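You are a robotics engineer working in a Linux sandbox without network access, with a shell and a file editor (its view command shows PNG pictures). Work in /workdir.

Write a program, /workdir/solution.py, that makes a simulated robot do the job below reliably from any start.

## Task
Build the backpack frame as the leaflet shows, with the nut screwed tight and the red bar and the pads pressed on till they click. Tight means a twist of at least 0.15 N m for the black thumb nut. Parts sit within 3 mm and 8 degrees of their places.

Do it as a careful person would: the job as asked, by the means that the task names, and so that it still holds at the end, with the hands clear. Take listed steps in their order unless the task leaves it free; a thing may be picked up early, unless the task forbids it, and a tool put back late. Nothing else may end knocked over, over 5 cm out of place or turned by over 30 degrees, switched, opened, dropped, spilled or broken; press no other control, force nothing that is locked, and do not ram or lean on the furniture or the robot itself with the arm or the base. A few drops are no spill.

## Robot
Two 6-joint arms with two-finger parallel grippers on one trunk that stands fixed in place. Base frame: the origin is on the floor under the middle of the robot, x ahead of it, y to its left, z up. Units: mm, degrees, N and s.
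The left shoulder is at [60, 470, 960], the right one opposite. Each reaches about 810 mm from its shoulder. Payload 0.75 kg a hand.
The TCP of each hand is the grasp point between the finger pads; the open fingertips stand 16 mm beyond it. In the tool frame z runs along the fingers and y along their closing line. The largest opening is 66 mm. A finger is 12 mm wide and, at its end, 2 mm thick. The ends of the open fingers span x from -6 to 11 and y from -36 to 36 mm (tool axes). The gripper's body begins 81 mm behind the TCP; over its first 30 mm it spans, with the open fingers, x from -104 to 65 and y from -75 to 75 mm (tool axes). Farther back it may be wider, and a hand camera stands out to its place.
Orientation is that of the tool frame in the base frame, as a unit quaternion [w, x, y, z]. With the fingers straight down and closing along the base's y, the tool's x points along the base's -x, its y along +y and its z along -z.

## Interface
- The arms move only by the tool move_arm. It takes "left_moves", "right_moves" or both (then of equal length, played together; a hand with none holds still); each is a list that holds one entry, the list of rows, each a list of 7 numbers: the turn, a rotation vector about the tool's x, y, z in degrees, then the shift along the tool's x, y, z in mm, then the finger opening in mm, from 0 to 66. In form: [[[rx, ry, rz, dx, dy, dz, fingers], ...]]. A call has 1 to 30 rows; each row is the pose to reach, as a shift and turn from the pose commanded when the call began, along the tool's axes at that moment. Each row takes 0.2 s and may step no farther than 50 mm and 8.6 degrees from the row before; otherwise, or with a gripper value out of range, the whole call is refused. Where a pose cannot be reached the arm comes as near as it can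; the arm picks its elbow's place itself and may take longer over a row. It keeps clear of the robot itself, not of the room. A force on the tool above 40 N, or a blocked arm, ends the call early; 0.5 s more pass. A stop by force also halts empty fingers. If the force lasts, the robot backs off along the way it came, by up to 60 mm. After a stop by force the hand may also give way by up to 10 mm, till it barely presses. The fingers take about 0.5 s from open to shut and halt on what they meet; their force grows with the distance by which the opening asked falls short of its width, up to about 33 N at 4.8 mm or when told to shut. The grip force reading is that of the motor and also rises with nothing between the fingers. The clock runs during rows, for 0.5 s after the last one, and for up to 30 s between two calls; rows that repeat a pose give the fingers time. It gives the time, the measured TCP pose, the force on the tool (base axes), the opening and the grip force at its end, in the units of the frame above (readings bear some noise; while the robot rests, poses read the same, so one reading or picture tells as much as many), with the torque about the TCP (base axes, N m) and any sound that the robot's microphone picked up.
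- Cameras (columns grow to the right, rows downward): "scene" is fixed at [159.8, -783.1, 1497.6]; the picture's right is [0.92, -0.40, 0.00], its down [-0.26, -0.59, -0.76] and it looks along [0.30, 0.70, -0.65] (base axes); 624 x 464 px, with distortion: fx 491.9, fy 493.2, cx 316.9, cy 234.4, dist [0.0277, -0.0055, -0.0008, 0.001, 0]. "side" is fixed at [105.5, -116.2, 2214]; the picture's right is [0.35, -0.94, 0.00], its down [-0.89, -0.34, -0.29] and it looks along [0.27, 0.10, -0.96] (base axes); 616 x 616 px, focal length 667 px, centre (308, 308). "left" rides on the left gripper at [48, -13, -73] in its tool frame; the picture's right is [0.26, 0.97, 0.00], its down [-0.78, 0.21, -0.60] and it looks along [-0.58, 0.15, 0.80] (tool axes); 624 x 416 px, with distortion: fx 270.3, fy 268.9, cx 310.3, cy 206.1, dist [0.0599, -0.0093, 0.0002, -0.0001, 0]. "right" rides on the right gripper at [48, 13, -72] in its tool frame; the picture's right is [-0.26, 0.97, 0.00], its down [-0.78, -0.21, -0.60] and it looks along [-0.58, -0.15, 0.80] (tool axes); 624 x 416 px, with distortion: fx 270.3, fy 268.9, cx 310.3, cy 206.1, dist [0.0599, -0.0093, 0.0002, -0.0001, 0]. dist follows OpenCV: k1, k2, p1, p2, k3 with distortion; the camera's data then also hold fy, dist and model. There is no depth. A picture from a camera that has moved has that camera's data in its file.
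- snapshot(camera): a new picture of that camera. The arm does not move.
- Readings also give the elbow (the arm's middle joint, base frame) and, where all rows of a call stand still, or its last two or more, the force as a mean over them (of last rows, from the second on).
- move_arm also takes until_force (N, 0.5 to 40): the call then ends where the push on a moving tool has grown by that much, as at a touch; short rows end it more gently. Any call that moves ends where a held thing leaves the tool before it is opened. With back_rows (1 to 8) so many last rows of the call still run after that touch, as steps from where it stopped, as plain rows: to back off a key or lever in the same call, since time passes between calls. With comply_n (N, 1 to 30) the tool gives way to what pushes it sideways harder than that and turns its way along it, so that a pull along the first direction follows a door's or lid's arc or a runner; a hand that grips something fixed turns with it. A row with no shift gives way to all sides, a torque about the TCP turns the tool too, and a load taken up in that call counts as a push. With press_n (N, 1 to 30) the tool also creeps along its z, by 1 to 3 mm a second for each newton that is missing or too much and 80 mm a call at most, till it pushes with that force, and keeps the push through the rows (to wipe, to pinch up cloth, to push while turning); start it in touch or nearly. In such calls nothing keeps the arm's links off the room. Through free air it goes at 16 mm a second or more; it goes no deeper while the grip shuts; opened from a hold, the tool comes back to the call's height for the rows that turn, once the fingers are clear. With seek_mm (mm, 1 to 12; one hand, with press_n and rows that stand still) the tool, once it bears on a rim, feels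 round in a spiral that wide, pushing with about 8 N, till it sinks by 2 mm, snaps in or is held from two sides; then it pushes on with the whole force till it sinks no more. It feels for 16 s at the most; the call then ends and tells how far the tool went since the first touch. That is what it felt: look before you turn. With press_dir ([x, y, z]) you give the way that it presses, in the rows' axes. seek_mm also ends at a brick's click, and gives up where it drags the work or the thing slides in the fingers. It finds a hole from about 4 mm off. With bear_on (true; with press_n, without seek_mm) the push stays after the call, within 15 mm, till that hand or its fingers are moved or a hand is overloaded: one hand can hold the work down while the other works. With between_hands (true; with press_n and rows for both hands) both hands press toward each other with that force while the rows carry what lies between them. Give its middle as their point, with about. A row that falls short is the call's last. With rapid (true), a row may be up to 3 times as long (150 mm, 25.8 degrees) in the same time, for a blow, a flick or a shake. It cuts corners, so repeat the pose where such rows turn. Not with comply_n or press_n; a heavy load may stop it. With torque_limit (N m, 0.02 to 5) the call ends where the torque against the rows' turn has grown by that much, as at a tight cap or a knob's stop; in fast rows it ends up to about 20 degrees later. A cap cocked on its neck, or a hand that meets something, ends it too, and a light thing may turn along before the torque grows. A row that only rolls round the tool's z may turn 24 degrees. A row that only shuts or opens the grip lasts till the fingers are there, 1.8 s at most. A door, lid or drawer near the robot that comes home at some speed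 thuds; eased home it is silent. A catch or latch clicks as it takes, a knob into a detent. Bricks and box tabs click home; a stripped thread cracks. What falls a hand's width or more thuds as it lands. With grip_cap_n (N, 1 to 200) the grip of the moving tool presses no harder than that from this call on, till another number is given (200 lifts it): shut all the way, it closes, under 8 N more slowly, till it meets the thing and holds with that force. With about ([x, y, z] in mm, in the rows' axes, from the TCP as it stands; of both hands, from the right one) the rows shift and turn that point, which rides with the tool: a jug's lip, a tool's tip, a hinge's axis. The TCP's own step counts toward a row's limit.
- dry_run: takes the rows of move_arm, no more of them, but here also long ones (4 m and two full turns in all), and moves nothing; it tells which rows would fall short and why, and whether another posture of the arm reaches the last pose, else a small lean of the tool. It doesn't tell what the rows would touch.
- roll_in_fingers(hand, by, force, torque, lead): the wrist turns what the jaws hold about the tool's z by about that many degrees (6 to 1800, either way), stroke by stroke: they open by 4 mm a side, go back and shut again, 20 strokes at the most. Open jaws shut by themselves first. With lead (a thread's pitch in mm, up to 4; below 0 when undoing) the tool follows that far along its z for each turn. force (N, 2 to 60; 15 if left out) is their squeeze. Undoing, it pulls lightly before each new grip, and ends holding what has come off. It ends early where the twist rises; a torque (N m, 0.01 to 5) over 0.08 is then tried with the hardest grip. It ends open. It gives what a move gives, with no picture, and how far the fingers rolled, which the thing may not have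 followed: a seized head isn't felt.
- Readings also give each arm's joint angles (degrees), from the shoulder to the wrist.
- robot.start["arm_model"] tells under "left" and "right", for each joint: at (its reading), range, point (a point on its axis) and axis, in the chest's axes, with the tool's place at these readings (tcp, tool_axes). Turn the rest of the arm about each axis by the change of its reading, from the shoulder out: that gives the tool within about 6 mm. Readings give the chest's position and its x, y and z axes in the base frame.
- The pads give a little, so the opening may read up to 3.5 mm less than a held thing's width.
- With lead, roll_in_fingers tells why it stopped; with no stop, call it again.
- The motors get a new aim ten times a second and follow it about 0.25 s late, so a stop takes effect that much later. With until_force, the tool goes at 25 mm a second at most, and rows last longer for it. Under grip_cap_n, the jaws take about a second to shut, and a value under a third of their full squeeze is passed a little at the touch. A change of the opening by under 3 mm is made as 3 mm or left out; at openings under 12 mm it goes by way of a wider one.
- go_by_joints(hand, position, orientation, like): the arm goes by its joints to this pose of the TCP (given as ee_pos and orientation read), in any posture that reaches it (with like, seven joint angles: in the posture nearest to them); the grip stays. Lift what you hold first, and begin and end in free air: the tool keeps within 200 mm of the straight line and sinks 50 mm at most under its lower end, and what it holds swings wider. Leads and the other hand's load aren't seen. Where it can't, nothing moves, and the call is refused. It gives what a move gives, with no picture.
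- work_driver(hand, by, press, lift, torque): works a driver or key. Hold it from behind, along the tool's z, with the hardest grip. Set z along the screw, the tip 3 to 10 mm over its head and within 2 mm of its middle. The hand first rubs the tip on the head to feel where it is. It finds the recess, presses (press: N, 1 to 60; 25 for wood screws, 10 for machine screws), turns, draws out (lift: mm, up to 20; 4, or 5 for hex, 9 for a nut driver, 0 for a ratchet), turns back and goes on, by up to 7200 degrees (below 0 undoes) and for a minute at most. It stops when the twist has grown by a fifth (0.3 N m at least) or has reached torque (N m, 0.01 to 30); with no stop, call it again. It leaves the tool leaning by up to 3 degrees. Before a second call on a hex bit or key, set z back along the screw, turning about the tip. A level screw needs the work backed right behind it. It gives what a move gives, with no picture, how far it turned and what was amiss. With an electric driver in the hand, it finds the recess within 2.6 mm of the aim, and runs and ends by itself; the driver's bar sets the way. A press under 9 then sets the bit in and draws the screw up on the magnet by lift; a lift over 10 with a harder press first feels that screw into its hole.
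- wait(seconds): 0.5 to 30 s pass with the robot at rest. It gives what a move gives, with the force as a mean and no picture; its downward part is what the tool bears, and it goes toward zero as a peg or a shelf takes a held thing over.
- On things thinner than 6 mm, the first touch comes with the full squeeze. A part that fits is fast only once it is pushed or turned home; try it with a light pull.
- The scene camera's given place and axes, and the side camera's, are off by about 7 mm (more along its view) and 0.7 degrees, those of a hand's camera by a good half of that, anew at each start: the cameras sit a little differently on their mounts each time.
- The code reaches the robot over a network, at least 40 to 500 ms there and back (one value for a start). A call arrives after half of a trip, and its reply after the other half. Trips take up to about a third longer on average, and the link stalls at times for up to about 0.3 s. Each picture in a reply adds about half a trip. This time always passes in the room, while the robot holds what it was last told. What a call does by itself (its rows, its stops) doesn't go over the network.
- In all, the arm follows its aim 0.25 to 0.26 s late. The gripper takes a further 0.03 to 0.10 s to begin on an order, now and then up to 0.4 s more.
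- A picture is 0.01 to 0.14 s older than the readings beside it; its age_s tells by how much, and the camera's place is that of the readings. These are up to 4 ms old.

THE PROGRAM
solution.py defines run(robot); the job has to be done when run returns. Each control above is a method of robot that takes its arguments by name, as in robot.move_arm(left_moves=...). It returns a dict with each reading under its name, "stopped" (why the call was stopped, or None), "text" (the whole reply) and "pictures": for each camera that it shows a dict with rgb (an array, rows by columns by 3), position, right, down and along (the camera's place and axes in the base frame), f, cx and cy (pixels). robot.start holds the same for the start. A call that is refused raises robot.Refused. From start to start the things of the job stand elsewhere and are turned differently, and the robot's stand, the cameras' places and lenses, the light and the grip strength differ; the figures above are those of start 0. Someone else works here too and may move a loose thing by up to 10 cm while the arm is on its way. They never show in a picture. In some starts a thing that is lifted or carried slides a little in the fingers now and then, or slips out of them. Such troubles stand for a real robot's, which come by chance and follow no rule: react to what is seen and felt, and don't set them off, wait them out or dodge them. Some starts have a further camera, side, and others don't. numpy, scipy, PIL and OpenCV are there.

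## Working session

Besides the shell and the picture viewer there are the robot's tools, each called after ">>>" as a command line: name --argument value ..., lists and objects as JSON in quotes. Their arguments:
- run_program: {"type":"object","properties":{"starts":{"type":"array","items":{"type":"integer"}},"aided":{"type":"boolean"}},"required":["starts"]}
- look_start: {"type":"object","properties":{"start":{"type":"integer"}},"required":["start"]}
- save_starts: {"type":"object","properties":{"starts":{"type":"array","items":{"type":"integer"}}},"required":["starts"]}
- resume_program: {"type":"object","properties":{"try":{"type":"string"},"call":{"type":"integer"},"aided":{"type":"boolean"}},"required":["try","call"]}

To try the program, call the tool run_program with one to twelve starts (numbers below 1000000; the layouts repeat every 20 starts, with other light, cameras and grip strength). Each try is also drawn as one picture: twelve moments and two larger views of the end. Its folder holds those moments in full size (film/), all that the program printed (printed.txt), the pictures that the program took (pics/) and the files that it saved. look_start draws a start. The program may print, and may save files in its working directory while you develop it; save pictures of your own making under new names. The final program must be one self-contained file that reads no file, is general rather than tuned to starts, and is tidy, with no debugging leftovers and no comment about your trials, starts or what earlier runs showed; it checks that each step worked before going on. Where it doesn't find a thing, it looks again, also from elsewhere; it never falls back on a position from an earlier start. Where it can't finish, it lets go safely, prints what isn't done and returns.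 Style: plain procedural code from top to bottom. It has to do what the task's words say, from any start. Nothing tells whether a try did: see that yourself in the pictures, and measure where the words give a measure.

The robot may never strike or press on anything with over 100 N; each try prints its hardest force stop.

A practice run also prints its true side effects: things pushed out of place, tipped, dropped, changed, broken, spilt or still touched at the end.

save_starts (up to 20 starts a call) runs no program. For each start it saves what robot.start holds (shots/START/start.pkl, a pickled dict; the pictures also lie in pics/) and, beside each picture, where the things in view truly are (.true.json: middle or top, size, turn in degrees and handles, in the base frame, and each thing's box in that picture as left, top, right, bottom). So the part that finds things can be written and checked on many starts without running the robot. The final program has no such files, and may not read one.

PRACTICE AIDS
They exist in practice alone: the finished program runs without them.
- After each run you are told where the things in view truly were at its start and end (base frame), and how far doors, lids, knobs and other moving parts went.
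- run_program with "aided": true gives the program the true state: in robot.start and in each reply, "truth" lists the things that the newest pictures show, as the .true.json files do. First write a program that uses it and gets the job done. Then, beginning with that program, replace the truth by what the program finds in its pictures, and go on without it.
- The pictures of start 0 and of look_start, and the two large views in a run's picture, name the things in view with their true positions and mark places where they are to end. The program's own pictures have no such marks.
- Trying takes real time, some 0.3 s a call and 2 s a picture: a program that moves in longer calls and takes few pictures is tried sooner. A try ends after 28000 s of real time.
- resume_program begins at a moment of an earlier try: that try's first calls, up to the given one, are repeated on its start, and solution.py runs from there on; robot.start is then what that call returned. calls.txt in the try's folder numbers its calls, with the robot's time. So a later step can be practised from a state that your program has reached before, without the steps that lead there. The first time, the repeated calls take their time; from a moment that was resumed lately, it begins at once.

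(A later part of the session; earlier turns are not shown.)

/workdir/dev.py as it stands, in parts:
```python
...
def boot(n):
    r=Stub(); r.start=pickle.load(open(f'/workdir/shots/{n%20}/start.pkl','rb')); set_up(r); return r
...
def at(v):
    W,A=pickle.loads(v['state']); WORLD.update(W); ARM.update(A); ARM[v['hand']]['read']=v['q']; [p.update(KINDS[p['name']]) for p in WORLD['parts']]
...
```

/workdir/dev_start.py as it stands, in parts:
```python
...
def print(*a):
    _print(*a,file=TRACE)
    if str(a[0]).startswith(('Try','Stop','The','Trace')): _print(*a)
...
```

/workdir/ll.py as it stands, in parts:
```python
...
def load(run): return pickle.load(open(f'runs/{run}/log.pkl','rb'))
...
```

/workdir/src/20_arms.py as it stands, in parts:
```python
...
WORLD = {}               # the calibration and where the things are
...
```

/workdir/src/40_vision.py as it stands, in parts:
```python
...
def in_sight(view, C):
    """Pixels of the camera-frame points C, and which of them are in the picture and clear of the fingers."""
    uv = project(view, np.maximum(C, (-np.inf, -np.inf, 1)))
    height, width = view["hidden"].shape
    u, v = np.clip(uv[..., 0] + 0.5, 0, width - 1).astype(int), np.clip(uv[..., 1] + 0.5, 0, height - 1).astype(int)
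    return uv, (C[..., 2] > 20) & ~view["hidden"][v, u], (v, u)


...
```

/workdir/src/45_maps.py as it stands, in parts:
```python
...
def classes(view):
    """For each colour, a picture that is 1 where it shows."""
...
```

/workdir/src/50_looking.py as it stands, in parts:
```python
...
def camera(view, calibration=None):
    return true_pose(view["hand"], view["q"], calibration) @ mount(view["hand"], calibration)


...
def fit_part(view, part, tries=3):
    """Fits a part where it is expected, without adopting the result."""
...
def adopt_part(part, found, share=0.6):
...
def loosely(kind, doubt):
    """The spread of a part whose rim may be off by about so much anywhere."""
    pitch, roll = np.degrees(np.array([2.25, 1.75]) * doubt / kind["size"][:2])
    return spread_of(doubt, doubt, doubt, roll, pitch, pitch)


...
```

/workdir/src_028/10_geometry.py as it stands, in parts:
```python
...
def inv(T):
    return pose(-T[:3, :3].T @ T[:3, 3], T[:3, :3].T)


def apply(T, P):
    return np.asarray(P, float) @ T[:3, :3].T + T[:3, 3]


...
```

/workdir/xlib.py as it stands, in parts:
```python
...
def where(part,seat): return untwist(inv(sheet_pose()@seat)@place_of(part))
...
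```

```bash
cd /workdir; cat src/50_looking.py src/60_survey.py src/65_planning.py; cat t1.py; cat dev.py
```

```text
# ---------------------------------------------------------------- cameras and calibration

def set_up(robot):
    start = robot.start
    WORLD.update(x=np.zeros(52), P=spread_of(*ARM_SPREAD, *ARM_SPREAD, 0, 0, 1, 0), parts=[], views=[], heard="")
    for hand in HANDS:
        shoulder = np.round(start["chest position"]) + start["arm_model"][hand]["point"][1]
        ARM[hand] = dict(shoulder=shoulder, opening=66.0, lost=True, way=np.zeros(6), holds=None)
    note(start)
    for hand in HANDS:
        arm, view = ARM[hand], view_of(start["pictures"][hand])
        arm["mount"] = arm["told mount"] = inv(forward(hand, arm["read"])) @ view["told"]
        find_mount(hand, start["pictures"][hand])
        arm["gains"] = white_balance(view, hidden_by_fingers(view, arm["mount"], arm["width"]))


def find_mount(hand, picture):
    """Finds the camera's place on the hand from the open fingers in its picture."""
    arm = ARM[hand]
    tips = [solid("dark", finger(arm["width"], s, -20), unseen=lambda E: E[:, :, 2].max(1) < 0) for s in (-1, 1)]
    told = inv(arm["told mount"])
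    found = fit(view_of(picture), tips, told, carried(spread_of(3.5, 3.5, 7, 0.4, 0.4, 0.4), told), tries=5)
    if found and found["met"] > arm.get("mount met", 20):
        arm.update({"mount": inv(found["T"]), "mount met": found["met"]})


def view_from(hand, picture):
    arm = ARM[hand]
    view = view_of(picture, arm["gains"])
    view.update(hand=hand, q=arm["read"])
    view["hidden"] |= hidden_by_fingers(view, arm["mount"], arm["width"])
    return view


def look(robot, hand):
    return view_from(hand, robot.snapshot(camera=hand)["pictures"][hand])


def camera(view, calibration=None):
    return true_pose(view["hand"], view["q"], calibration) @ mount(view["hand"], calibration)


def doubt_sheet(shift, angle):
    """The sheet may have slid by about so much."""
    WORLD["P"][SHEET_AT, SHEET_AT] += spread_of(shift, shift, 0.05, angle)


def fit_sheet(view):
    """Fits the sheet where the calibration expects it, without adopting the result."""
    x = WORLD["x"]
    T = inv(camera(view)) @ sheet_pose()
    J = np.zeros((6, 52))
    for k in np.r_[arm_slice(view["hand"]), SHEET_AT]:
        d = x + 0.001 * np.eye(52)[k]
        J[:, k] = untwist(inv(T) @ inv(camera(view, d)) @ sheet_pose(d)) / 0.001
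    spread = J @ WORLD["P"] @ J.T + carried(spread_of(0.25, 0.25, 0.25, 0.08, 0.08, 0.08), T)
    found = fit(view, SHEET["shape"], T, spread, in_the_way(view), tries=3)
    return found and dict(found, gain=WORLD["P"] @ J.T @ np.linalg.inv(spread), before=spread)


def adopt_sheet(found, least=30):
    """A Kalman step on both the arm's calibration and the sheet's place."""
    if not found or found["share"] < 0.6 or found["met"] < least:
        return False
    WORLD["x"] += found["gain"] @ found["x"]
    WORLD["P"] -= found["gain"] @ (found["before"] - found["spread"]) @ found["gain"].T
    WORLD["P"] = (WORLD["P"] + WORLD["P"].T) / 2
    return True


def place_of(part):
    if part["state"] == "held":
        return tool(part["hand"]) @ part["pose"]
    return sheet_pose() @ part["pose"] if part["state"] == "fitted" else part["pose"]


def in_the_way(view, but=SHEET):
    """The other things that may hide an outline, in the camera's frame."""
    things = [(part["shape"], place_of(part)) for part in WORLD["parts"] if part is not but]
    if but is not SHEET:
        things.append((SHEET["shape"], sheet_pose()))
    return [(shape, inv(camera(view)) @ T) for shape, T in things]


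def on_sheet(part):
    return (np.abs((inv(sheet_pose()) @ place_of(part))[:2, 3]) < (150, 90)).all()


def guise(part):
    """The outlines by which a part shows best: over the light sheet a pad's sides fade and its top stands out."""
    if "top" in part and part["state"] != "loose":
        return [dict(part["shape"][0], look="near foam"), part["top"]]
    return [part["top"]] if "top" in part and on_sheet(part) else part["shape"]


def fit_part(view, part, tries=3):
    """Fits a part where it is expected, without adopting the result."""
    T = inv(camera(view)) @ place_of(part)
    seen = np.arange(6) != UNSEEN_TURN.get(part["name"])
    part["spread"] = part["spread"] * np.outer(seen, seen)
    own = part["state"] == "held" and part["hand"] == view["hand"]
    spread = part["spread"] + carried(spread_of(0.4, 0.4, 0.4, 0.12, 0.12, 0.12), T) * (0.01 if own else 1)
    found = fit(view, guise(part), T, spread, in_the_way(view, part), tries)
    return found and dict(found, gain=part["spread"] @ np.linalg.inv(spread), before=spread)


def adopt_part(part, found, share=0.6):
    if not found or found["share"] < share or found["met"] < 8:
        return False
    part["pose"] = part["pose"] @ twist(found["gain"] @ found["x"])
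    part["spread"] = part["spread"] - found["gain"] @ (found["before"] - found["spread"]) @ found["gain"].T
    part["spread"] += spread_of(0.3, 0.3, 0.3, 0.6, 0.6, 0.3)
    return True


def coverage(view, kind, T):
    """The share of a thing's rim that a view shows."""
    a, b, height = kind["size"]
    t = np.linspace(-0.5, 0.5, 7)[:, None]
    rim = np.vstack([t * (a, 0, 0) + (0, s * b / 2, height) for s in (-1, 1)] + [t * (0, b, 0) + (s * a / 2, 0, height) for s in (-1, 1)])
    return in_sight(view, apply(inv(camera(view)) @ T, rim))[1].mean()


def find_sheet(view):
    """Searches a whole view for the sheet, either way round."""
    x, P, found = WORLD["x"].copy(), WORLD["P"].copy(), []
    for T in likely_places([view], SHEET, [], 3):
        for yaw in (yaw_of(T), yaw_of(T) + 180):
            WORLD.update(x=np.r_[x[:48], T[0, 3], T[1, 3], x[50] or 743, wrap(yaw)], P=P.copy())
            doubt_sheet(15, 5)
            f = fit_sheet(view)
            if f and f["share"] > 0.8 and f["met"] > 70:
                found.append((f, WORLD["x"], WORLD["P"]))
    f, WORLD["x"], WORLD["P"] = max(found, key=lambda c: c[0]["met"], default=(None, x, P))
    return adopt_sheet(f)


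def find_parts(views, names):
    """Searches the views for the parts of these kinds that are still missing; returns places that deserve a closer look."""
    doubtful = []
    for fallen in (False, True):
        for name in lacking(names) if views else ():
            kind = KINDS[name]
            if fallen:     # down from its stand, or on top of another part
                kind = dict(kind, lies=TABLE + (1 if kind["lies"] > 750 else 23))
            found, places = [], likely_places(views, kind, known_patches(kind["colour"]), missing(name) + 3)
            for T in places:
                ways = [confirmed(views, name, T @ posture) for posture in postures(name)]
                found += sorted(filter(None, ways), key=lambda part: -part["score"])[:1]
            for part in sorted(found, key=lambda part: -part["score"]):
                if missing(name) and vacant(kind, part["pose"]):
                    WORLD["parts"].append(part)
            doubtful += [(name, T[:3, 3]) for T in places if vacant(kind, T)][:missing(name)]
    return doubtful


def postures(name):
    """A part may lean steeply on an edge, the nut to any side; the bar may lie either way round."""
    centre = pose((0, 0, KINDS[name]["size"][2] / 2))
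    tilts = [(0, 0)] + [(28, 0), (-28, 0)] * (name not in ("stay", "plate")) + [(0, 28), (0, -28)] * (name == "nut")
    return [flat(0, 0, 0, yaw) @ centre @ pose(R=turn((*tilt, 0))) @ inv(centre)
            for tilt in tilts for yaw in ((0, 180) if name == "bar" else (0,))]


def missing(name):
    return KINDS[name]["count"] - sum(part["name"] == name for part in WORLD["parts"])


def lacking(names):
    return [name for name in KINDS if name in names and missing(name)]


def known_patches(colour):
    """The outlines of the known things that show this colour from above."""
    outlines = [footprint(part, place_of(part), 2) for part in WORLD["parts"] if part["colour"] == colour]
    covered = painted([footprint(part, place_of(part)) for part in WORLD["parts"] if part["state"] == "fitted" and part["name"] != "stay"])
    fittings = [apply(sheet_pose(), piece["V"]) for piece in SHEET["shape"][1:] if colour == "dark"]
    return outlines + [V for V in fittings if not at_cells(covered, V[:, :2]).all()]


def vacant(kind, T):
    return all(np.linalg.norm((place_of(part) - T)[:2, 3]) > 16 for part in WORLD["parts"] if part["colour"] == kind["colour"])


def loosely(kind, doubt):
    """The spread of a part whose rim may be off by about so much anywhere."""
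    pitch, roll = np.degrees(np.array([2.25, 1.75]) * doubt / kind["size"][:2])
    return spread_of(doubt, doubt, doubt, roll, pitch, pitch)


def confirmed(views, name, T):
    """A loose part near T if its outline shows there in the best views, else None."""
    kind = KINDS[name]
    part = dict(kind, name=name, state="loose", pose=T, spread=loosely(kind, 4))
    met, shown = 0.0, 6.0
    for view in sorted(views, key=lambda view: np.linalg.norm((camera(view) - T)[:3, 3]) / 600 - coverage(view, kind, T))[:3]:
        found = coverage(view, kind, T) > (0.35 if met else 0.55) and fit_part(view, part)
        if found:
            adopt_part(part, found)
            met, shown = met + found["met"], shown + found["met"] / max(found["share"], 0.01)
    part["score"] = met / shown
    return part if part["score"] > 0.62 else None

# ---------------------------------------------------------------- getting about and looking round

CLEAR = 825.0     # the height at which empty fingers pass over everything on the table
CARRIED = 790.0   # the same for the underside of a part, kept low in case it slips out


def lowest(part):
    return min(apply(place_of(part), piece["V"])[:, 2].min() for piece in part["shape"])


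def passing_height(hand):
    part = ARM[hand]["holds"]
    return CLEAR if part is None else CARRIED + max(tool(hand)[2, 3] - lowest(part), 18)


def rise(robot, hand):
    now, clear = tool(hand), passing_height(hand)
    if now[2, 3] < clear - 3:
        move(robot, hand, raised(now, clear - now[2, 3]), 10)


def travel(robot, hand, goal, opening=None):
    """Up, across and down to goal."""
    clear = passing_height(hand)
    if np.linalg.norm((goal - tool(hand))[:2, 3]) > 15 or miss_of(hand, goal)[2] > 10:
        rise(robot, hand)
        if goal[2, 3] < clear - 3:
            move(robot, hand, raised(goal, clear - goal[2, 3]), opening=opening)
    move(robot, hand, goal, 25 if goal[2, 3] > clear - 3 else 10, opening)


def bearing(hand, p):
    return heading(np.subtract(p[:2], ARM[hand]["shoulder"][:2]))


def vantage(hand, target, distance, yaw, lean=0):
    """A pose from which the camera sees target just beyond the fingertips, leaning out as far as the reach needs."""
    for out in range(lean, 61, 5):
        T = hand_pose((0, 0, 0), yaw, out, bearing(hand, target))
        T[:3, 3] = target - T[:3, :3] @ (48 - 0.25 * distance, 0, distance - 73)
        T[:3, 3] = np.maximum(T[:3, 3], (290, -np.inf, CLEAR - 10 + max(out - 25, 0)))
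        if slack(hand, T) > 1:
            return T
    return None


def look_at(robot, hand, target, distance, yaw, lean=0):
    """A view of target with open fingers, or None if the arm has no place for it."""
    T = vantage(hand, np.asarray(target, float), distance, yaw, lean)
    if T is None:
        return None
    try:
        travel(robot, hand, T, opening=66)
    except Mishap:
        return None
    return look(robot, hand)


def park(robot, hand):
    goal = hand_pose((380, ARM[hand]["shoulder"][1] * 0.85, 930), 0)
    if np.linalg.norm((goal - tool(hand))[:3, 3]) > 20:
        travel(robot, hand, goal)


def see_sheet(view, shift=0.5):
    """Updates the sheet, which may have slid by about shift, from a view."""
    for doubt, least in ((shift, 10), (shift + 12, 40)):
        before = WORLD["P"].copy()
        doubt_sheet(doubt, doubt / 2)
        if adopt_sheet(fit_sheet(view), least):
            return True
        WORLD["P"] = before
    return False


def check_sheet(view, shift=0.5):
    """The same, for steps that cannot go on if the sheet has gone elsewhere."""
    if not see_sheet(view, shift):
        WORLD["sheet lost"] = not find_sheet(view)
        raise Mishap("the sheet is not where it was")


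def search_sheet(robot, hand):
    """Looks for the sheet from higher up, in widening circles."""
    middle = sheet_pose()[:3, 3] if WORLD["x"][50] else np.array([500, 0, TABLE])
    side = 1 if hand == "left" else -1
    for x, y, yaw in ((0, 0, 10), (0, 0, 60), (0, -130, 10), (0, 130, 10), (-100, 0, -20), (100, 0, 30)):
        view = look_at(robot, hand, middle + (x, y, 0), 320, -side * yaw)
        if view and (WORLD["x"][50] and see_sheet(view) or find_sheet(view)):
            return
    raise Trouble("the frame sheet was not found")


def calibrate(robot, hand):
    """Looks at the sheet from several sides, which calibrates this arm."""
    side = 1 if hand == "left" else -1
    good = 0
    for k, (along, across, distance, yaw, lean) in enumerate((
            (40, -30, 290, 45, 0), (20, -90, 230, -10, 0), (60, 0, 170, -65, 5), (0, 20, 190, 20, 25), (80, -20, 160, 95, 0),
            (0, 0, 260, -30, 10), (40, 0, 220, 60, 15))):
        target = sheet_pose()[:3, 3] + (across, side * along, 0)
        view = look_at(robot, hand, target, distance, bearing(hand, target) + side * yaw, lean)
        if view and k == 0:
            find_mount(hand, view)
        if view and (adopt_sheet(fit_sheet(view)) or find_sheet(view)):
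            WORLD["views"].append(view)
            good += 1
        if good == 5:
            return
    if good < 3:
        raise Trouble(f"the {hand} camera does not make out the frame sheet")


def survey(robot, hand, names, near=None):
    """Looks round the point near, then over this hand's side of the table, till these parts are found; returns the views."""
    side = 1 if hand == "left" else -1
    rounds = [(WORLD["home"], spots) for spots in (
        ((60, 290, 0), (-40, 290, 0), (-150, 290, 0), (-60, 330, -70)), ((-120, 150, -60), (-100, 420, 0), (60, 200, -70), (60, 430, 40)),
        ((-130, 0, -30), (0, 0, 0), (130, 100, 0), (0, 300, -90), (-160, 300, 90)))]
    if near is not None:
        rounds = [(near, ((0, 0, 0), (-40, 0, -70))), (near, ((-90, 0, 0), (0, -80, 0), (0, 90, -60), (70, 0, 30)))] + rounds
    views = []
    for middle, spots in rounds:
        for x, y, yaw in spots:
            target = (middle[0] + x, middle[1] + side * y, TABLE + 3)
            views += filter(None, [look_at(robot, hand, target, 290 if middle is WORLD["home"] else 240, side * yaw)])
        for name, target in find_parts(views, names):
            if missing(name):
                ahead = bearing(hand, target)
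                find_parts(list(filter(None, [look_at(robot, hand, target, 190, ahead + yaw) for yaw in (-40, 40)])), names)
        if not lacking(names):
            return views
    raise Trouble("not found: " + ", ".join(lacking(names)))


def look_round(robot):
    """Calibrates both arms, finds all parts and maps the table."""
    set_up(robot)
    seen = any(find_sheet(view_from(hand, robot.start["pictures"][hand])) for hand in ("right", "left"))
    park(robot, "left")
    if not seen:
        search_sheet(robot, "right")
    for hand in ("right", "left"):
        calibrate(robot, hand)
        park(robot, hand)
    WORLD["home"] = sheet_place()
    for hand in HANDS:
        WORLD["views"] += survey(robot, hand, [name for name in KINDS if KINDS[name]["hand"] == hand])
        park(robot, hand)
    map_table(WORLD.pop("views"))


# ---------------------------------------------------------------- planning where the sheet lies

HANDLES = (-125.0, 11.0)    # the sheet is slid by the pocket or the loop of its near stay
HANDLE_SIDE = -62.0
STAY_LEAN = 20              # if they can, the fingers point this far along the stay that they hold


def spots(places, u, v):
    """Where the points (u, v) of a flat thing are when it lies at each of places (x, y, yaw)."""
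    c, s = np.cos(np.radians(places[..., 2:])), np.sin(np.radians(places[..., 2:]))
    return np.stack([places[..., :1] + c * u - s * v, places[..., 1:2] + s * u + c * v], -1)


def rim_of(kind):
    corners = footprint(kind, np.eye(4))
    sides = [np.linspace(a, b, int(np.linalg.norm(b - a) / 12) + 1, endpoint=False) for a, b in zip(corners, np.roll(corners, -1, 0))]
    return np.vstack(sides)[::2 if kind["size"][0] < 100 else 1]


def sheet_place():
    return WORLD["x"][[48, 49, 51]]


def stay_lane(places, seat):
    """The strip of table over which a stay is fed in."""
    return spots(places, np.arange(150, 311, 10), seat[1, 3])


def suits(job, places, room, more=0.0):
    """Whether a job can be done with the sheet at each of places."""
    name, seat = job
    u, v = seat[:2, 3]
    if name == "stay":
        held = ARM["right"]["holds"]
        behind = apply(inv(held["pose"]), (0, 0, -HAND_LENGTH))[0] if held else -100 - HAND_LENGTH * np.sin(np.radians(STAY_LEAN))
        wrist = spots(places, np.array([-15, 160]) - behind, v)
        return in_reach("right", wrist, more).all(-1) & (at_cells(room, stay_lane(places, seat)).min(-1) > 24 - more)
    borne = at_cells(WORLD["mat"], spots(places, u + (10 - more) * np.array([1, 1, -1, -1]), v + 35 * np.array([1, -1, 1, -1])))
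    return in_reach("left", spots(places, u, v), more)[..., 0] & borne.all(-1)


def handles_in_reach(places, more=0.0):
    xy = spots(places, np.array(HANDLES), HANDLE_SIDE)
    out = xy - ARM["left"]["shoulder"][:2]
    return in_reach("left", xy, more) & (np.abs(wrap(np.degrees(np.arctan2(out[..., 1], out[..., 0])) - places[..., 2:])) < 145 + more)


def route(room, worth):
    """The sheet's places along the cheapest way to a place of great worth; None if there is none."""
    steps = np.stack(np.mgrid[-17:18, -20:21, -20:21], -1)
    places, rim = sheet_place() + steps * (10, 10, 5), rim_of(SHEET).T
    clear, front = np.zeros((2,) + steps.shape[:3])
    for k, layer in enumerate(places):
        xy = spots(layer, *rim)
        clear[k], front[k] = at_cells(room, xy).min(-1), xy[..., 0].min(-1)
    borne = at_cells(room_in(~WORLD["mat"]), places[..., :2]) > 45
    usable = (clear > 3) & (front > 235) & borne & handles_in_reach(places).any(-1)
    usable |= (np.abs(steps).max(-1) < 3) & (clear >= clear[17, 20, 20]) & handles_in_reach(places, 18).any(-1)
    toll = np.where(usable, 1 + 0.08 * np.maximum(18 - clear, 0) ** 2, np.inf)
    toll[[0, -1]] = toll[:, [0, -1]] = toll[:, :, [0, -1]] = np.inf
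    toll, edges = toll.ravel(), []
    nodes = np.flatnonzero(np.isfinite(toll))
    for step in steps[16:19, 19:22, 19:22].reshape(-1, 3)[14:]:
        beside = nodes + step @ (41 * 41, 41, 1)
        length = np.linalg.norm(step * (10, 10, 12)) * (toll[nodes] + toll[beside]) / 2
        edges.append(np.c_[nodes, beside, length][np.isfinite(length)])
    a, b, length = np.vstack(edges).T
    graph = coo_matrix((length, (a.astype(int), b.astype(int))), (toll.size, toll.size))
    cost, before = csgraph.dijkstra(graph, directed=False, indices=toll.size // 2, return_predecessors=True)
    total = cost + 20 * toll - worth(places).ravel()
    way = [total.argmin()]
    while before[way[-1]] >= 0:
        way.append(before[way[-1]])
    return places.reshape(-1, 3)[way[::-1]] if np.isfinite(total.min()) else None


def route_for(jobs, room):
    """A route to where the first of these jobs can be done, and as many of the next as may be."""
    def worth(places):
        in_a_row = np.cumprod([suits(job, places, room) for job in jobs], 0).sum(0)
        return np.where(in_a_row > 0, 400.0 * in_a_row, -np.inf)

    return route(room, worth)


def room_for_sheet(parts):
    return room_in(WORLD["fixed"] | painted([footprint(part, part["pose"]) for part in parts]))


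exec(open('dev.py').read())
boot(0); D=pickle.load(open('stayviews.pkl','rb')); ims=[];lab=[]
for run,v,k,t in D:
    at(v); p=WORLD['parts'][k]; p['spread']=p['spread']+loosely(p,2); f=fit_part(v,p); ok=adopt_part(p,f)
    s=shift_to_ends(v,p); e=apply(inv(p['pose']),t['centre'])[0]
    if abs(s)>3 or abs(e)>9:
        print(run,v['n'],ok,'shift',s,'true %.0f'%e)
        im=bright(v).copy(); c=classes(v); im2=im.copy(); im2[c['copper']>0]=(255,0,255); im2[(c['ground']|c['sheet'])]//=2
        for x in (-125,125):
            uv=project(v,apply(inv(camera(v))@p['pose'],(x,0,5))); 
            for i in (im,im2): cv2.circle(i,tuple(np.clip(uv,-999,999).astype(int).tolist()),3,(255,255,0),-1)
        if len(ims)<16: ims+=[im,im2]; lab+=['%s %d s%d t%.0f'%(run,v['n'],s,e),'']
ll.show(ims,cols=4,scale=0.75,labels=lab)
import glob,pickle,sys,time,ll,json
for f in sorted(glob.glob('/workdir/src/*.py')): exec(compile(open(f).read(),f,'exec'))
np.set_printoptions(suppress=True,linewidth=180,precision=2,floatmode='fixed',sign=' ')
class Stub: pass
def boot(n):
    r=Stub(); r.start=pickle.load(open(f'/workdir/shots/{n%20}/start.pkl','rb')); set_up(r); return r
def draw(view,res,im=None,k=1):
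    if im is None: im=cv2.resize((255*(view['rgb']/255.)**0.7).astype(np.uint8),None,fx=k,fy=k,interpolation=cv2.INTER_CUBIC)
    if res is None: return im
    o=res['o']; uv=project(view,apply(res['T'],o['P']))
    for p,r,q in zip(uv,res['r'],res['q']):
        c=(0,255,0) if abs(r)<1 and q>.3 else (255,0,0)
        cv2.circle(im,(int((p[0]+.5)*k*8-4),int((p[1]+.5)*k*8-4)),int(5+2*k),c,-1,cv2.LINE_AA,3)
    return im
def truth(n): return json.load(open(glob.glob(f'/workdir/shots/{n%20}/pics/*scene*.true.json')[0]))['things']
def replay(run):
    """views of a recorded run, with the final calibration"""
    L=pickle.load(open(f'/workdir/runs/{run}/log.pkl','rb')); V=[]
    for n,name,k,rep,st in L:
        if name=='snapshot':
            W,A=pickle.loads(st); WORLD.update(W); ARM.update(A); [p.update(KINDS[p['name']]) for p in WORLD['parts']]; v=view_from(k['camera'],rep['pictures'][k['camera']]); v['n']=n; v['state']=st; v['truth']=rep.get('truth'); V.append(v)
    return V
def at(v):
    W,A=pickle.loads(v['state']); WORLD.update(W); ARM.update(A); ARM[v['hand']]['read']=v['q']; [p.update(KINDS[p['name']]) for p in WORLD['parts']]
def bright(v): return (255*np.clip(v['rgb']/np.percentile(v['rgb'],99.5),0,1)**.8).astype(np.uint8)
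def crop(v,f,k=4,r=50,T=None):
    im=draw(v,f,k=k); c=np.clip(project(v,(f['T'] if T is None else T)[:3,3]).astype(int),0,(623,415))
    im=np.pad(im,((r*k,r*k),(r*k,r*k),(0,0)))
    return im[c[1]*k:(c[1]+2*r)*k,c[0]*k:(c[0]+2*r)*k]
```

```bash
cd /workdir; cat > t2.py <<'EOF'
exec(open('dev.py').read())
boot(0); D=pickle.load(open('stayviews.pkl','rb'))
def sh(view, stay, power, pen):
    points = np.stack(np.mgrid[-205:206, -2:3:2, 5:6], -1)[:, :, 0]
    C=apply(inv(camera(view)) @ stay["pose"], points)
    _, seen, pixels = in_sight(view, C)
    shown = classes(view)
    rod, bare = shown["copper"][pixels].any(1), (shown["ground"] | shown["sheet"])[pixels].all(1)
    d=np.linalg.norm(C[:,1],axis=1)
    w=np.minimum(170/d,1)**power
    shifts = np.arange(-80, 81)
    return shifts[np.argmax(np.convolve(w*seen.all(1) * np.where(rod, 1, -1.0 * bare), np.ones(251), "valid") - pen * np.abs(shifts))], d[80],d[330], seen[80].all(), seen[330].all()
for run,v,k,t in D:
    at(v); p=WORLD['parts'][k]; p['spread']=p['spread']+loosely(p,2); f=fit_part(v,p); ok=adopt_part(p,f)
    e=apply(inv(p['pose']),t['centre'])[0]
    r=[sh(v,p,a,b) for a,b in ((0,.2),(3,.2),(4,.3),(6,.3))]
    print(run,v['n'],ok,'true %5.1f'%e,[x[0] for x in r],'d %.0f %.0f'%r[0][1:3],r[0][3:])
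EOF
python t2.py
```

```text
028_start20 47 True true  13.0 [np.int64(5), np.int64(13), np.int64(13), np.int64(13)] d 145 303 (np.True_, np.True_)
028_start20 49 True true  18.3 [np.int64(18), np.int64(18), np.int64(18), np.int64(18)] d 148 278 (np.True_, np.False_)
028_start20 53 True true   0.5 [np.int64(0), np.int64(0), np.int64(0), np.int64(0)] d 146 303 (np.True_, np.True_)
028_start20 55 True true   0.1 [np.int64(1), np.int64(1), np.int64(1), np.int64(1)] d 147 283 (np.True_, np.False_)
028_start20 84 True true   0.7 [np.int64(1), np.int64(1), np.int64(1), np.int64(1)] d 152 331 (np.True_, np.True_)
028_start20 101 True true  -0.0 [np.int64(0), np.int64(0), np.int64(0), np.int64(0)] d 145 302 (np.True_, np.True_)
028_start20 103 True true  -0.3 [np.int64(0), np.int64(0), np.int64(0), np.int64(0)] d 147 283 (np.True_, np.False_)
028_start20 146 True true   1.7 [np.int64(0), np.int64(0), np.int64(0), np.int64(0)] d 154 347 (np.True_, np.True_)
028_start22 47 True true  -2.7 [np.int64(0), np.int64(0), np.int64(0), np.int64(0)] d 149 305 (np.True_, np.True_)
028_start22 49 True true   2.8 [np.int64(0), np.int64(0), np.int64(0), np.int64(0)] d 285 149 (np.False_, np.False_)
028_start22 76 True true   2.7 [np.int64(0), np.int64(0), np.int64(0), np.int64(0)] d 157 335 (np.True_, np.True_)
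028_start22 93 True true  -1.8 [np.int64(0), np.int64(0), np.int64(0), np.int64(0)] d 152 306 (np.True_, np.True_)
028_start22 95 True true  -2.0 [np.int64(0), np.int64(0), np.int64(0), np.int64(0)] d 150 283 (np.True_, np.False_)
028_start22 124 True true   3.6 [np.int64(0), np.int64(0), np.int64(0), np.int64(0)] d 160 342 (np.True_, np.True_)
028_start23 47 True true  -2.6 [np.int64(0), np.int64(0), np.int64(0), np.int64(0)] d 160 317 (np.True_, np.True_)
028_start23 49 True true  -4.1 [np.int64(0), np.int64(0), np.int64(0), np.int64(0)] d 155 295 (np.False_, np.False_)
028_start23 94 True true  -2.5 [np.int64(0), np.int64(0), np.int64(0), np.int64(0)] d 162 317 (np.True_, np.True_)
028_start23 96 True true  -2.5 [np.int64(1), np.int64(1), np.int64(1), np.int64(1)] d 159 293 (np.True_, np.False_)
028_start29 47 True true   0.7 [np.int64(0), np.int64(0), np.int64(0), np.int64(0)] d 150 302 (np.True_, np.True_)
028_start29 49 True true   0.2 [np.int64(0), np.int64(0), np.int64(0), np.int64(0)] d 151 281 (np.True_, np.False_)
028_start29 78 True true   1.7 [np.int64(0), np.int64(0), np.int64(0), np.int64(0)] d 155 332 (np.True_, np.True_)
028_start29 93 True true   2.0 [np.int64(0), np.int64(0), np.int64(0), np.int64(0)] d 150 300 (np.True_, np.True_)
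028_start29 95 True true   1.1 [np.int64(0), np.int64(0), np.int64(0), np.int64(0)] d 149 282 (np.True_, np.False_)
028_start29 117 True true   1.7 [np.int64(0), np.int64(0), np.int64(0), np.int64(0)] d 148 302 (np.True_, np.True_)
028_start29 119 True true   1.9 [np.int64(0), np.int64(0), np.int64(0), np.int64(0)] d 149 281 (np.True_, np.False_)
028_start29 150 True true   1.8 [np.int64(1), np.int64(1), np.int64(1), np.int64(1)] d 156 331 (np.True_, np.True_)
028_start30 47 True true  -1.0 [np.int64(0), np.int64(0), np.int64(0), np.int64(0)] d 156 313 (np.True_, np.True_)
028_start30 49 True true  -1.1 [np.int64(0), np.int64(0), np.int64(0), np.int64(0)] d 149 289 (np.False_, np.False_)
028_start30 77 True true   1.9 [np.int64(0), np.int64(0), np.int64(0), np.int64(0)] d 164 343 (np.True_, np.True_)
028_start30 94 True true  -0.7 [np.int64(0), np.int64(0), np.int64(0), np.int64(0)] d 155 312 (np.True_, np.True_)
028_start30 96 True true  -0.9 [np.int64(1), np.int64(1), np.int64(1), np.int64(1)] d 156 292 (np.True_, np.False_)
028_start30 123 True true   2.1 [np.int64(0), np.int64(0), np.int64(0), np.int64(0)] d 161 348 (np.True_, np.True_)
028_start32 51 True true   1.7 [np.int64(0), np.int64(0), np.int64(0), np.int64(0)] d 161 312 (np.True_, np.True_)
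028_start32 53 True true -19.7 [np.int64(-7), np.int64(-7), np.int64(0), np.int64(0)] d 276 158 (np.True_, np.False_)
028_start32 79 True true   1.0 [np.int64(0), np.int64(0), np.int64(0), np.int64(0)] d 168 343 (np.True_, np.True_)
028_start32 98 True true  24.0 [np.int64(13), np.int64(22), np.int64(22), np.int64(22)] d 160 311 (np.True_, np.True_)
028_start32 102 True true  10.7 [np.int64(8), np.int64(8), np.int64(8), np.int64(8)] d 159 316 (np.True_, np.True_)
028_start32 106 True true   2.2 [np.int64(0), np.int64(0), np.int64(0), np.int64(0)] d 159 318 (np.True_, np.True_)
028_start32 108 True true   2.5 [np.int64(0), np.int64(0), np.int64(0), np.int64(0)] d 158 295 (np.True_, np.False_)
028_start36 47 True true   2.7 [np.int64(0), np.int64(0), np.int64(0), np.int64(0)] d 159 316 (np.True_, np.True_)
028_start36 49 True true  -1.6 [np.int64(0), np.int64(0), np.int64(0), np.int64(0)] d 293 155 (np.False_, np.False_)
028_start36 86 True true  -0.6 [np.int64(0), np.int64(0), np.int64(0), np.int64(0)] d 161 322 (np.True_, np.True_)
028_start36 88 True true  -0.3 [np.int64(1), np.int64(1), np.int64(1), np.int64(1)] d 157 289 (np.True_, np.False_)
028_start36 104 True true  -1.1 [np.int64(0), np.int64(0), np.int64(0), np.int64(0)] d 168 345 (np.True_, np.True_)
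028_start36 122 True true   2.2 [np.int64(0), np.int64(0), np.int64(0), np.int64(0)] d 162 318 (np.True_, np.True_)
028_start36 124 True true   2.4 [np.int64(0), np.int64(0), np.int64(0), np.int64(0)] d 158 292 (np.True_, np.False_)
034_start23 47 True true  -0.6 [np.int64(0), np.int64(0), np.int64(0), np.int64(0)] d 160 318 (np.True_, np.True_)
034_start23 49 True true  -2.7 [np.int64(0), np.int64(0), np.int64(0), np.int64(0)] d 156 295 (np.False_, np.False_)
034_start34 58 True true  -0.4 [np.int64(0), np.int64(0), np.int64(0), np.int64(0)] d 149 308 (np.True_, np.True_)
034_start34 60 True true   0.2 [np.int64(0), np.int64(0), np.int64(0), np.int64(0)] d 281 145 (np.False_, np.False_)
034_start34 82 True true  -1.4 [np.int64(0), np.int64(0), np.int64(0), np.int64(0)] d 153 308 (np.True_, np.True_)
034_start34 84 True true  -1.4 [np.int64(0), np.int64(0), np.int64(0), np.int64(0)] d 153 278 (np.True_, np.False_)
034_start34 110 True true  -0.9 [np.int64(0), np.int64(0), np.int64(0), np.int64(0)] d 156 338 (np.True_, np.True_)
034_start34 130 True true  -0.9 [np.int64(0), np.int64(0), np.int64(0), np.int64(0)] d 150 310 (np.True_, np.True_)
034_start34 132 True true  -1.4 [np.int64(1), np.int64(1), np.int64(1), np.int64(1)] d 148 281 (np.True_, np.False_)
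034_start34 154 True true -14.3 [np.int64(-12), np.int64(-11), np.int64(-11), np.int64(-11)] d 151 306 (np.True_, np.True_)
034_start34 158 True true  -2.3 [np.int64(0), np.int64(0), np.int64(0), np.int64(0)] d 150 306 (np.True_, np.True_)
034_start34 160 True true  -2.6 [np.int64(0), np.int64(0), np.int64(0), np.int64(0)] d 151 279 (np.True_, np.False_)
034_start34 246 True true  -1.4 [np.int64(1), np.int64(1), np.int64(1), np.int64(1)] d 155 337 (np.True_, np.True_)
034_start41 47 True true  -8.8 [np.int64(0), np.int64(0), np.int64(0), np.int64(0)] d 149 305 (np.True_, np.True_)
034_start41 49 True true  -9.5 [np.int64(0), np.int64(0), np.int64(0), np.int64(0)] d 147 286 (np.False_, np.False_)
034_start41 76 True true  -5.6 [np.int64(0), np.int64(0), np.int64(0), np.int64(0)] d 157 336 (np.True_, np.True_)
034_start41 94 True true -10.3 [np.int64(0), np.int64(0), np.int64(0), np.int64(0)] d 151 307 (np.True_, np.True_)
034_start41 96 True true -10.1 [np.int64(0), np.int64(0), np.int64(0), np.int64(0)] d 151 283 (np.True_, np.False_)
034_start41 118 True true  -8.3 [np.int64(0), np.int64(0), np.int64(0), np.int64(0)] d 156 306 (np.True_, np.True_)
034_start41 121 True true  -7.5 [np.int64(0), np.int64(0), np.int64(0), np.int64(0)] d 154 278 (np.True_, np.False_)
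034_start41 148 True true  -8.4 [np.int64(0), np.int64(0), np.int64(0), np.int64(0)] d 158 342 (np.True_, np.True_)
034_start45 58 True true   0.1 [np.int64(0), np.int64(0), np.int64(0), np.int64(0)] d 160 319 (np.True_, np.True_)
034_start45 60 True true  -4.4 [np.int64(2), np.int64(0), np.int64(0), np.int64(0)] d 154 293 (np.False_, np.True_)
034_start45 82 True true  -1.3 [np.int64(0), np.int64(0), np.int64(0), np.int64(0)] d 167 317 (np.True_, np.True_)
034_start45 85 True true  -0.7 [np.int64(0), np.int64(0), np.int64(0), np.int64(0)] d 163 288 (np.True_, np.False_)
034_start45 117 True true  -0.5 [np.int64(0), np.int64(0), np.int64(0), np.int64(0)] d 161 314 (np.True_, np.True_)
034_start45 119 True true  -0.1 [np.int64(0), np.int64(0), np.int64(0), np.int64(0)] d 158 290 (np.True_, np.False_)
034_start45 140 True true  -0.6 [np.int64(0), np.int64(0), np.int64(0), np.int64(0)] d 167 319 (np.True_, np.True_)
034_start45 143 True true  -0.2 [np.int64(0), np.int64(0), np.int64(0), np.int64(0)] d 162 288 (np.True_, np.False_)
034_start45 170 True true  -0.4 [np.int64(0), np.int64(0), np.int64(0), np.int64(0)] d 165 355 (np.True_, np.True_)
034_start46 49 True true  -0.6 [np.int64(0), np.int64(0), np.int64(0), np.int64(0)] d 154 312 (np.True_, np.True_)
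034_start46 51 True true   0.6 [np.int64(0), np.int64(0), np.int64(0), np.int64(0)] d 149 291 (np.False_, np.False_)
034_start46 73 True true  -0.2 [np.int64(0), np.int64(0), np.int64(0), np.int64(0)] d 157 312 (np.True_, np.True_)
034_start46 76 True true   0.5 [np.int64(0), np.int64(0), np.int64(0), np.int64(0)] d 156 286 (np.True_, np.False_)
034_start46 108 True true   1.1 [np.int64(0), np.int64(0), np.int64(0), np.int64(0)] d 159 339 (np.True_, np.True_)
034_start46 123 True true   0.4 [np.int64(0), np.int64(0), np.int64(0), np.int64(0)] d 154 312 (np.True_, np.True_)
034_start46 125 True true   0.1 [np.int64(1), np.int64(1), np.int64(1), np.int64(1)] d 151 289 (np.True_, np.False_)
034_start46 152 True true   0.3 [np.int64(0), np.int64(0), np.int64(0), np.int64(0)] d 158 347 (np.True_, np.True_)
034_start47 47 True true   0.7 [np.int64(0), np.int64(0), np.int64(0), np.int64(0)] d 155 314 (np.True_, np.True_)
034_start47 49 True true   1.1 [np.int64(0), np.int64(0), np.int64(0), np.int64(0)] d 151 288 (np.False_, np.False_)
034_start47 76 True true   1.0 [np.int64(0), np.int64(0), np.int64(0), np.int64(0)] d 165 342 (np.True_, np.True_)
034_start47 81 True true   0.7 [np.int64(0), np.int64(0), np.int64(0), np.int64(0)] d 154 312 (np.True_, np.True_)
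034_start47 83 True true   0.5 [np.int64(0), np.int64(0), np.int64(0), np.int64(0)] d 155 289 (np.True_, np.False_)
034_start47 112 True true   1.2 [np.int64(1), np.int64(1), np.int64(1), np.int64(1)] d 164 342 (np.True_, np.True_)
034_start52 51 True true   2.2 [np.int64(0), np.int64(0), np.int64(0), np.int64(0)] d 154 307 (np.True_, np.True_)
034_start52 53 True true -24.8 [np.int64(0), np.int64(0), np.int64(0), np.int64(0)] d 269 153 (np.False_, np.False_)
034_start52 75 True true   3.0 [np.int64(0), np.int64(0), np.int64(0), np.int64(0)] d 157 308 (np.True_, np.True_)
034_start52 78 False true -25.4 [np.int64(0), np.int64(0), np.int64(0), np.int64(0)] d 306 138 (np.False_, np.False_)
034_start52 104 True true   1.6 [np.int64(1), np.int64(1), np.int64(1), np.int64(1)] d 161 336 (np.True_, np.True_)
034_start52 123 True true  25.4 [np.int64(13), np.int64(22), np.int64(22), np.int64(22)] d 154 309 (np.True_, np.True_)
034_start52 126 True true  12.0 [np.int64(5), np.int64(8), np.int64(8), np.int64(8)] d 153 311 (np.True_, np.True_)
034_start52 128 True true  11.9 [np.int64(9), np.int64(9), np.int64(9), np.int64(9)] d 151 290 (np.True_, np.False_)
034_start52 132 True true   3.5 [np.int64(0), np.int64(0), np.int64(0), np.int64(0)] d 154 313 (np.True_, np.True_)
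034_start52 134 True true   3.2 [np.int64(0), np.int64(0), np.int64(0), np.int64(0)] d 151 292 (np.True_, np.False_)
034_start52 160 True true   2.4 [np.int64(1), np.int64(1), np.int64(1), np.int64(1)] d 161 343 (np.True_, np.True_)
034_start59 47 True true   4.7 [np.int64(-13), np.int64(0), np.int64(0), np.int64(0)] d 135 291 (np.True_, np.True_)
034_start59 51 True true  17.7 [np.int64(8), np.int64(13), np.int64(13), np.int64(13)] d 135 294 (np.True_, np.True_)
034_start59 55 True true   4.9 [np.int64(0), np.int64(0), np.int64(0), np.int64(0)] d 135 302 (np.True_, np.True_)
034_start59 57 True true   4.8 [np.int64(0), np.int64(0), np.int64(0), np.int64(0)] d 137 281 (np.True_, np.False_)
034_start59 100 True true   3.4 [np.int64(1), np.int64(0), np.int64(0), np.int64(0)] d 144 332 (np.True_, np.True_)
034_start59 118 True true   5.4 [np.int64(-12), np.int64(0), np.int64(0), np.int64(0)] d 137 292 (np.True_, np.True_)
034_start59 121 True true  17.5 [np.int64(3), np.int64(12), np.int64(12), np.int64(12)] d 135 294 (np.True_, np.True_)
034_start59 123 True true  23.2 [np.int64(18), np.int64(18), np.int64(18), np.int64(18)] d 136 273 (np.True_, np.False_)
034_start59 127 True true   5.3 [np.int64(0), np.int64(0), np.int64(0), np.int64(0)] d 139 295 (np.True_, np.True_)
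034_start59 129 True true   5.1 [np.int64(0), np.int64(0), np.int64(0), np.int64(0)] d 137 276 (np.True_, np.False_)
034_start59 162 True true   4.4 [np.int64(0), np.int64(0), np.int64(0), np.int64(0)] d 139 330 (np.True_, np.True_)
```

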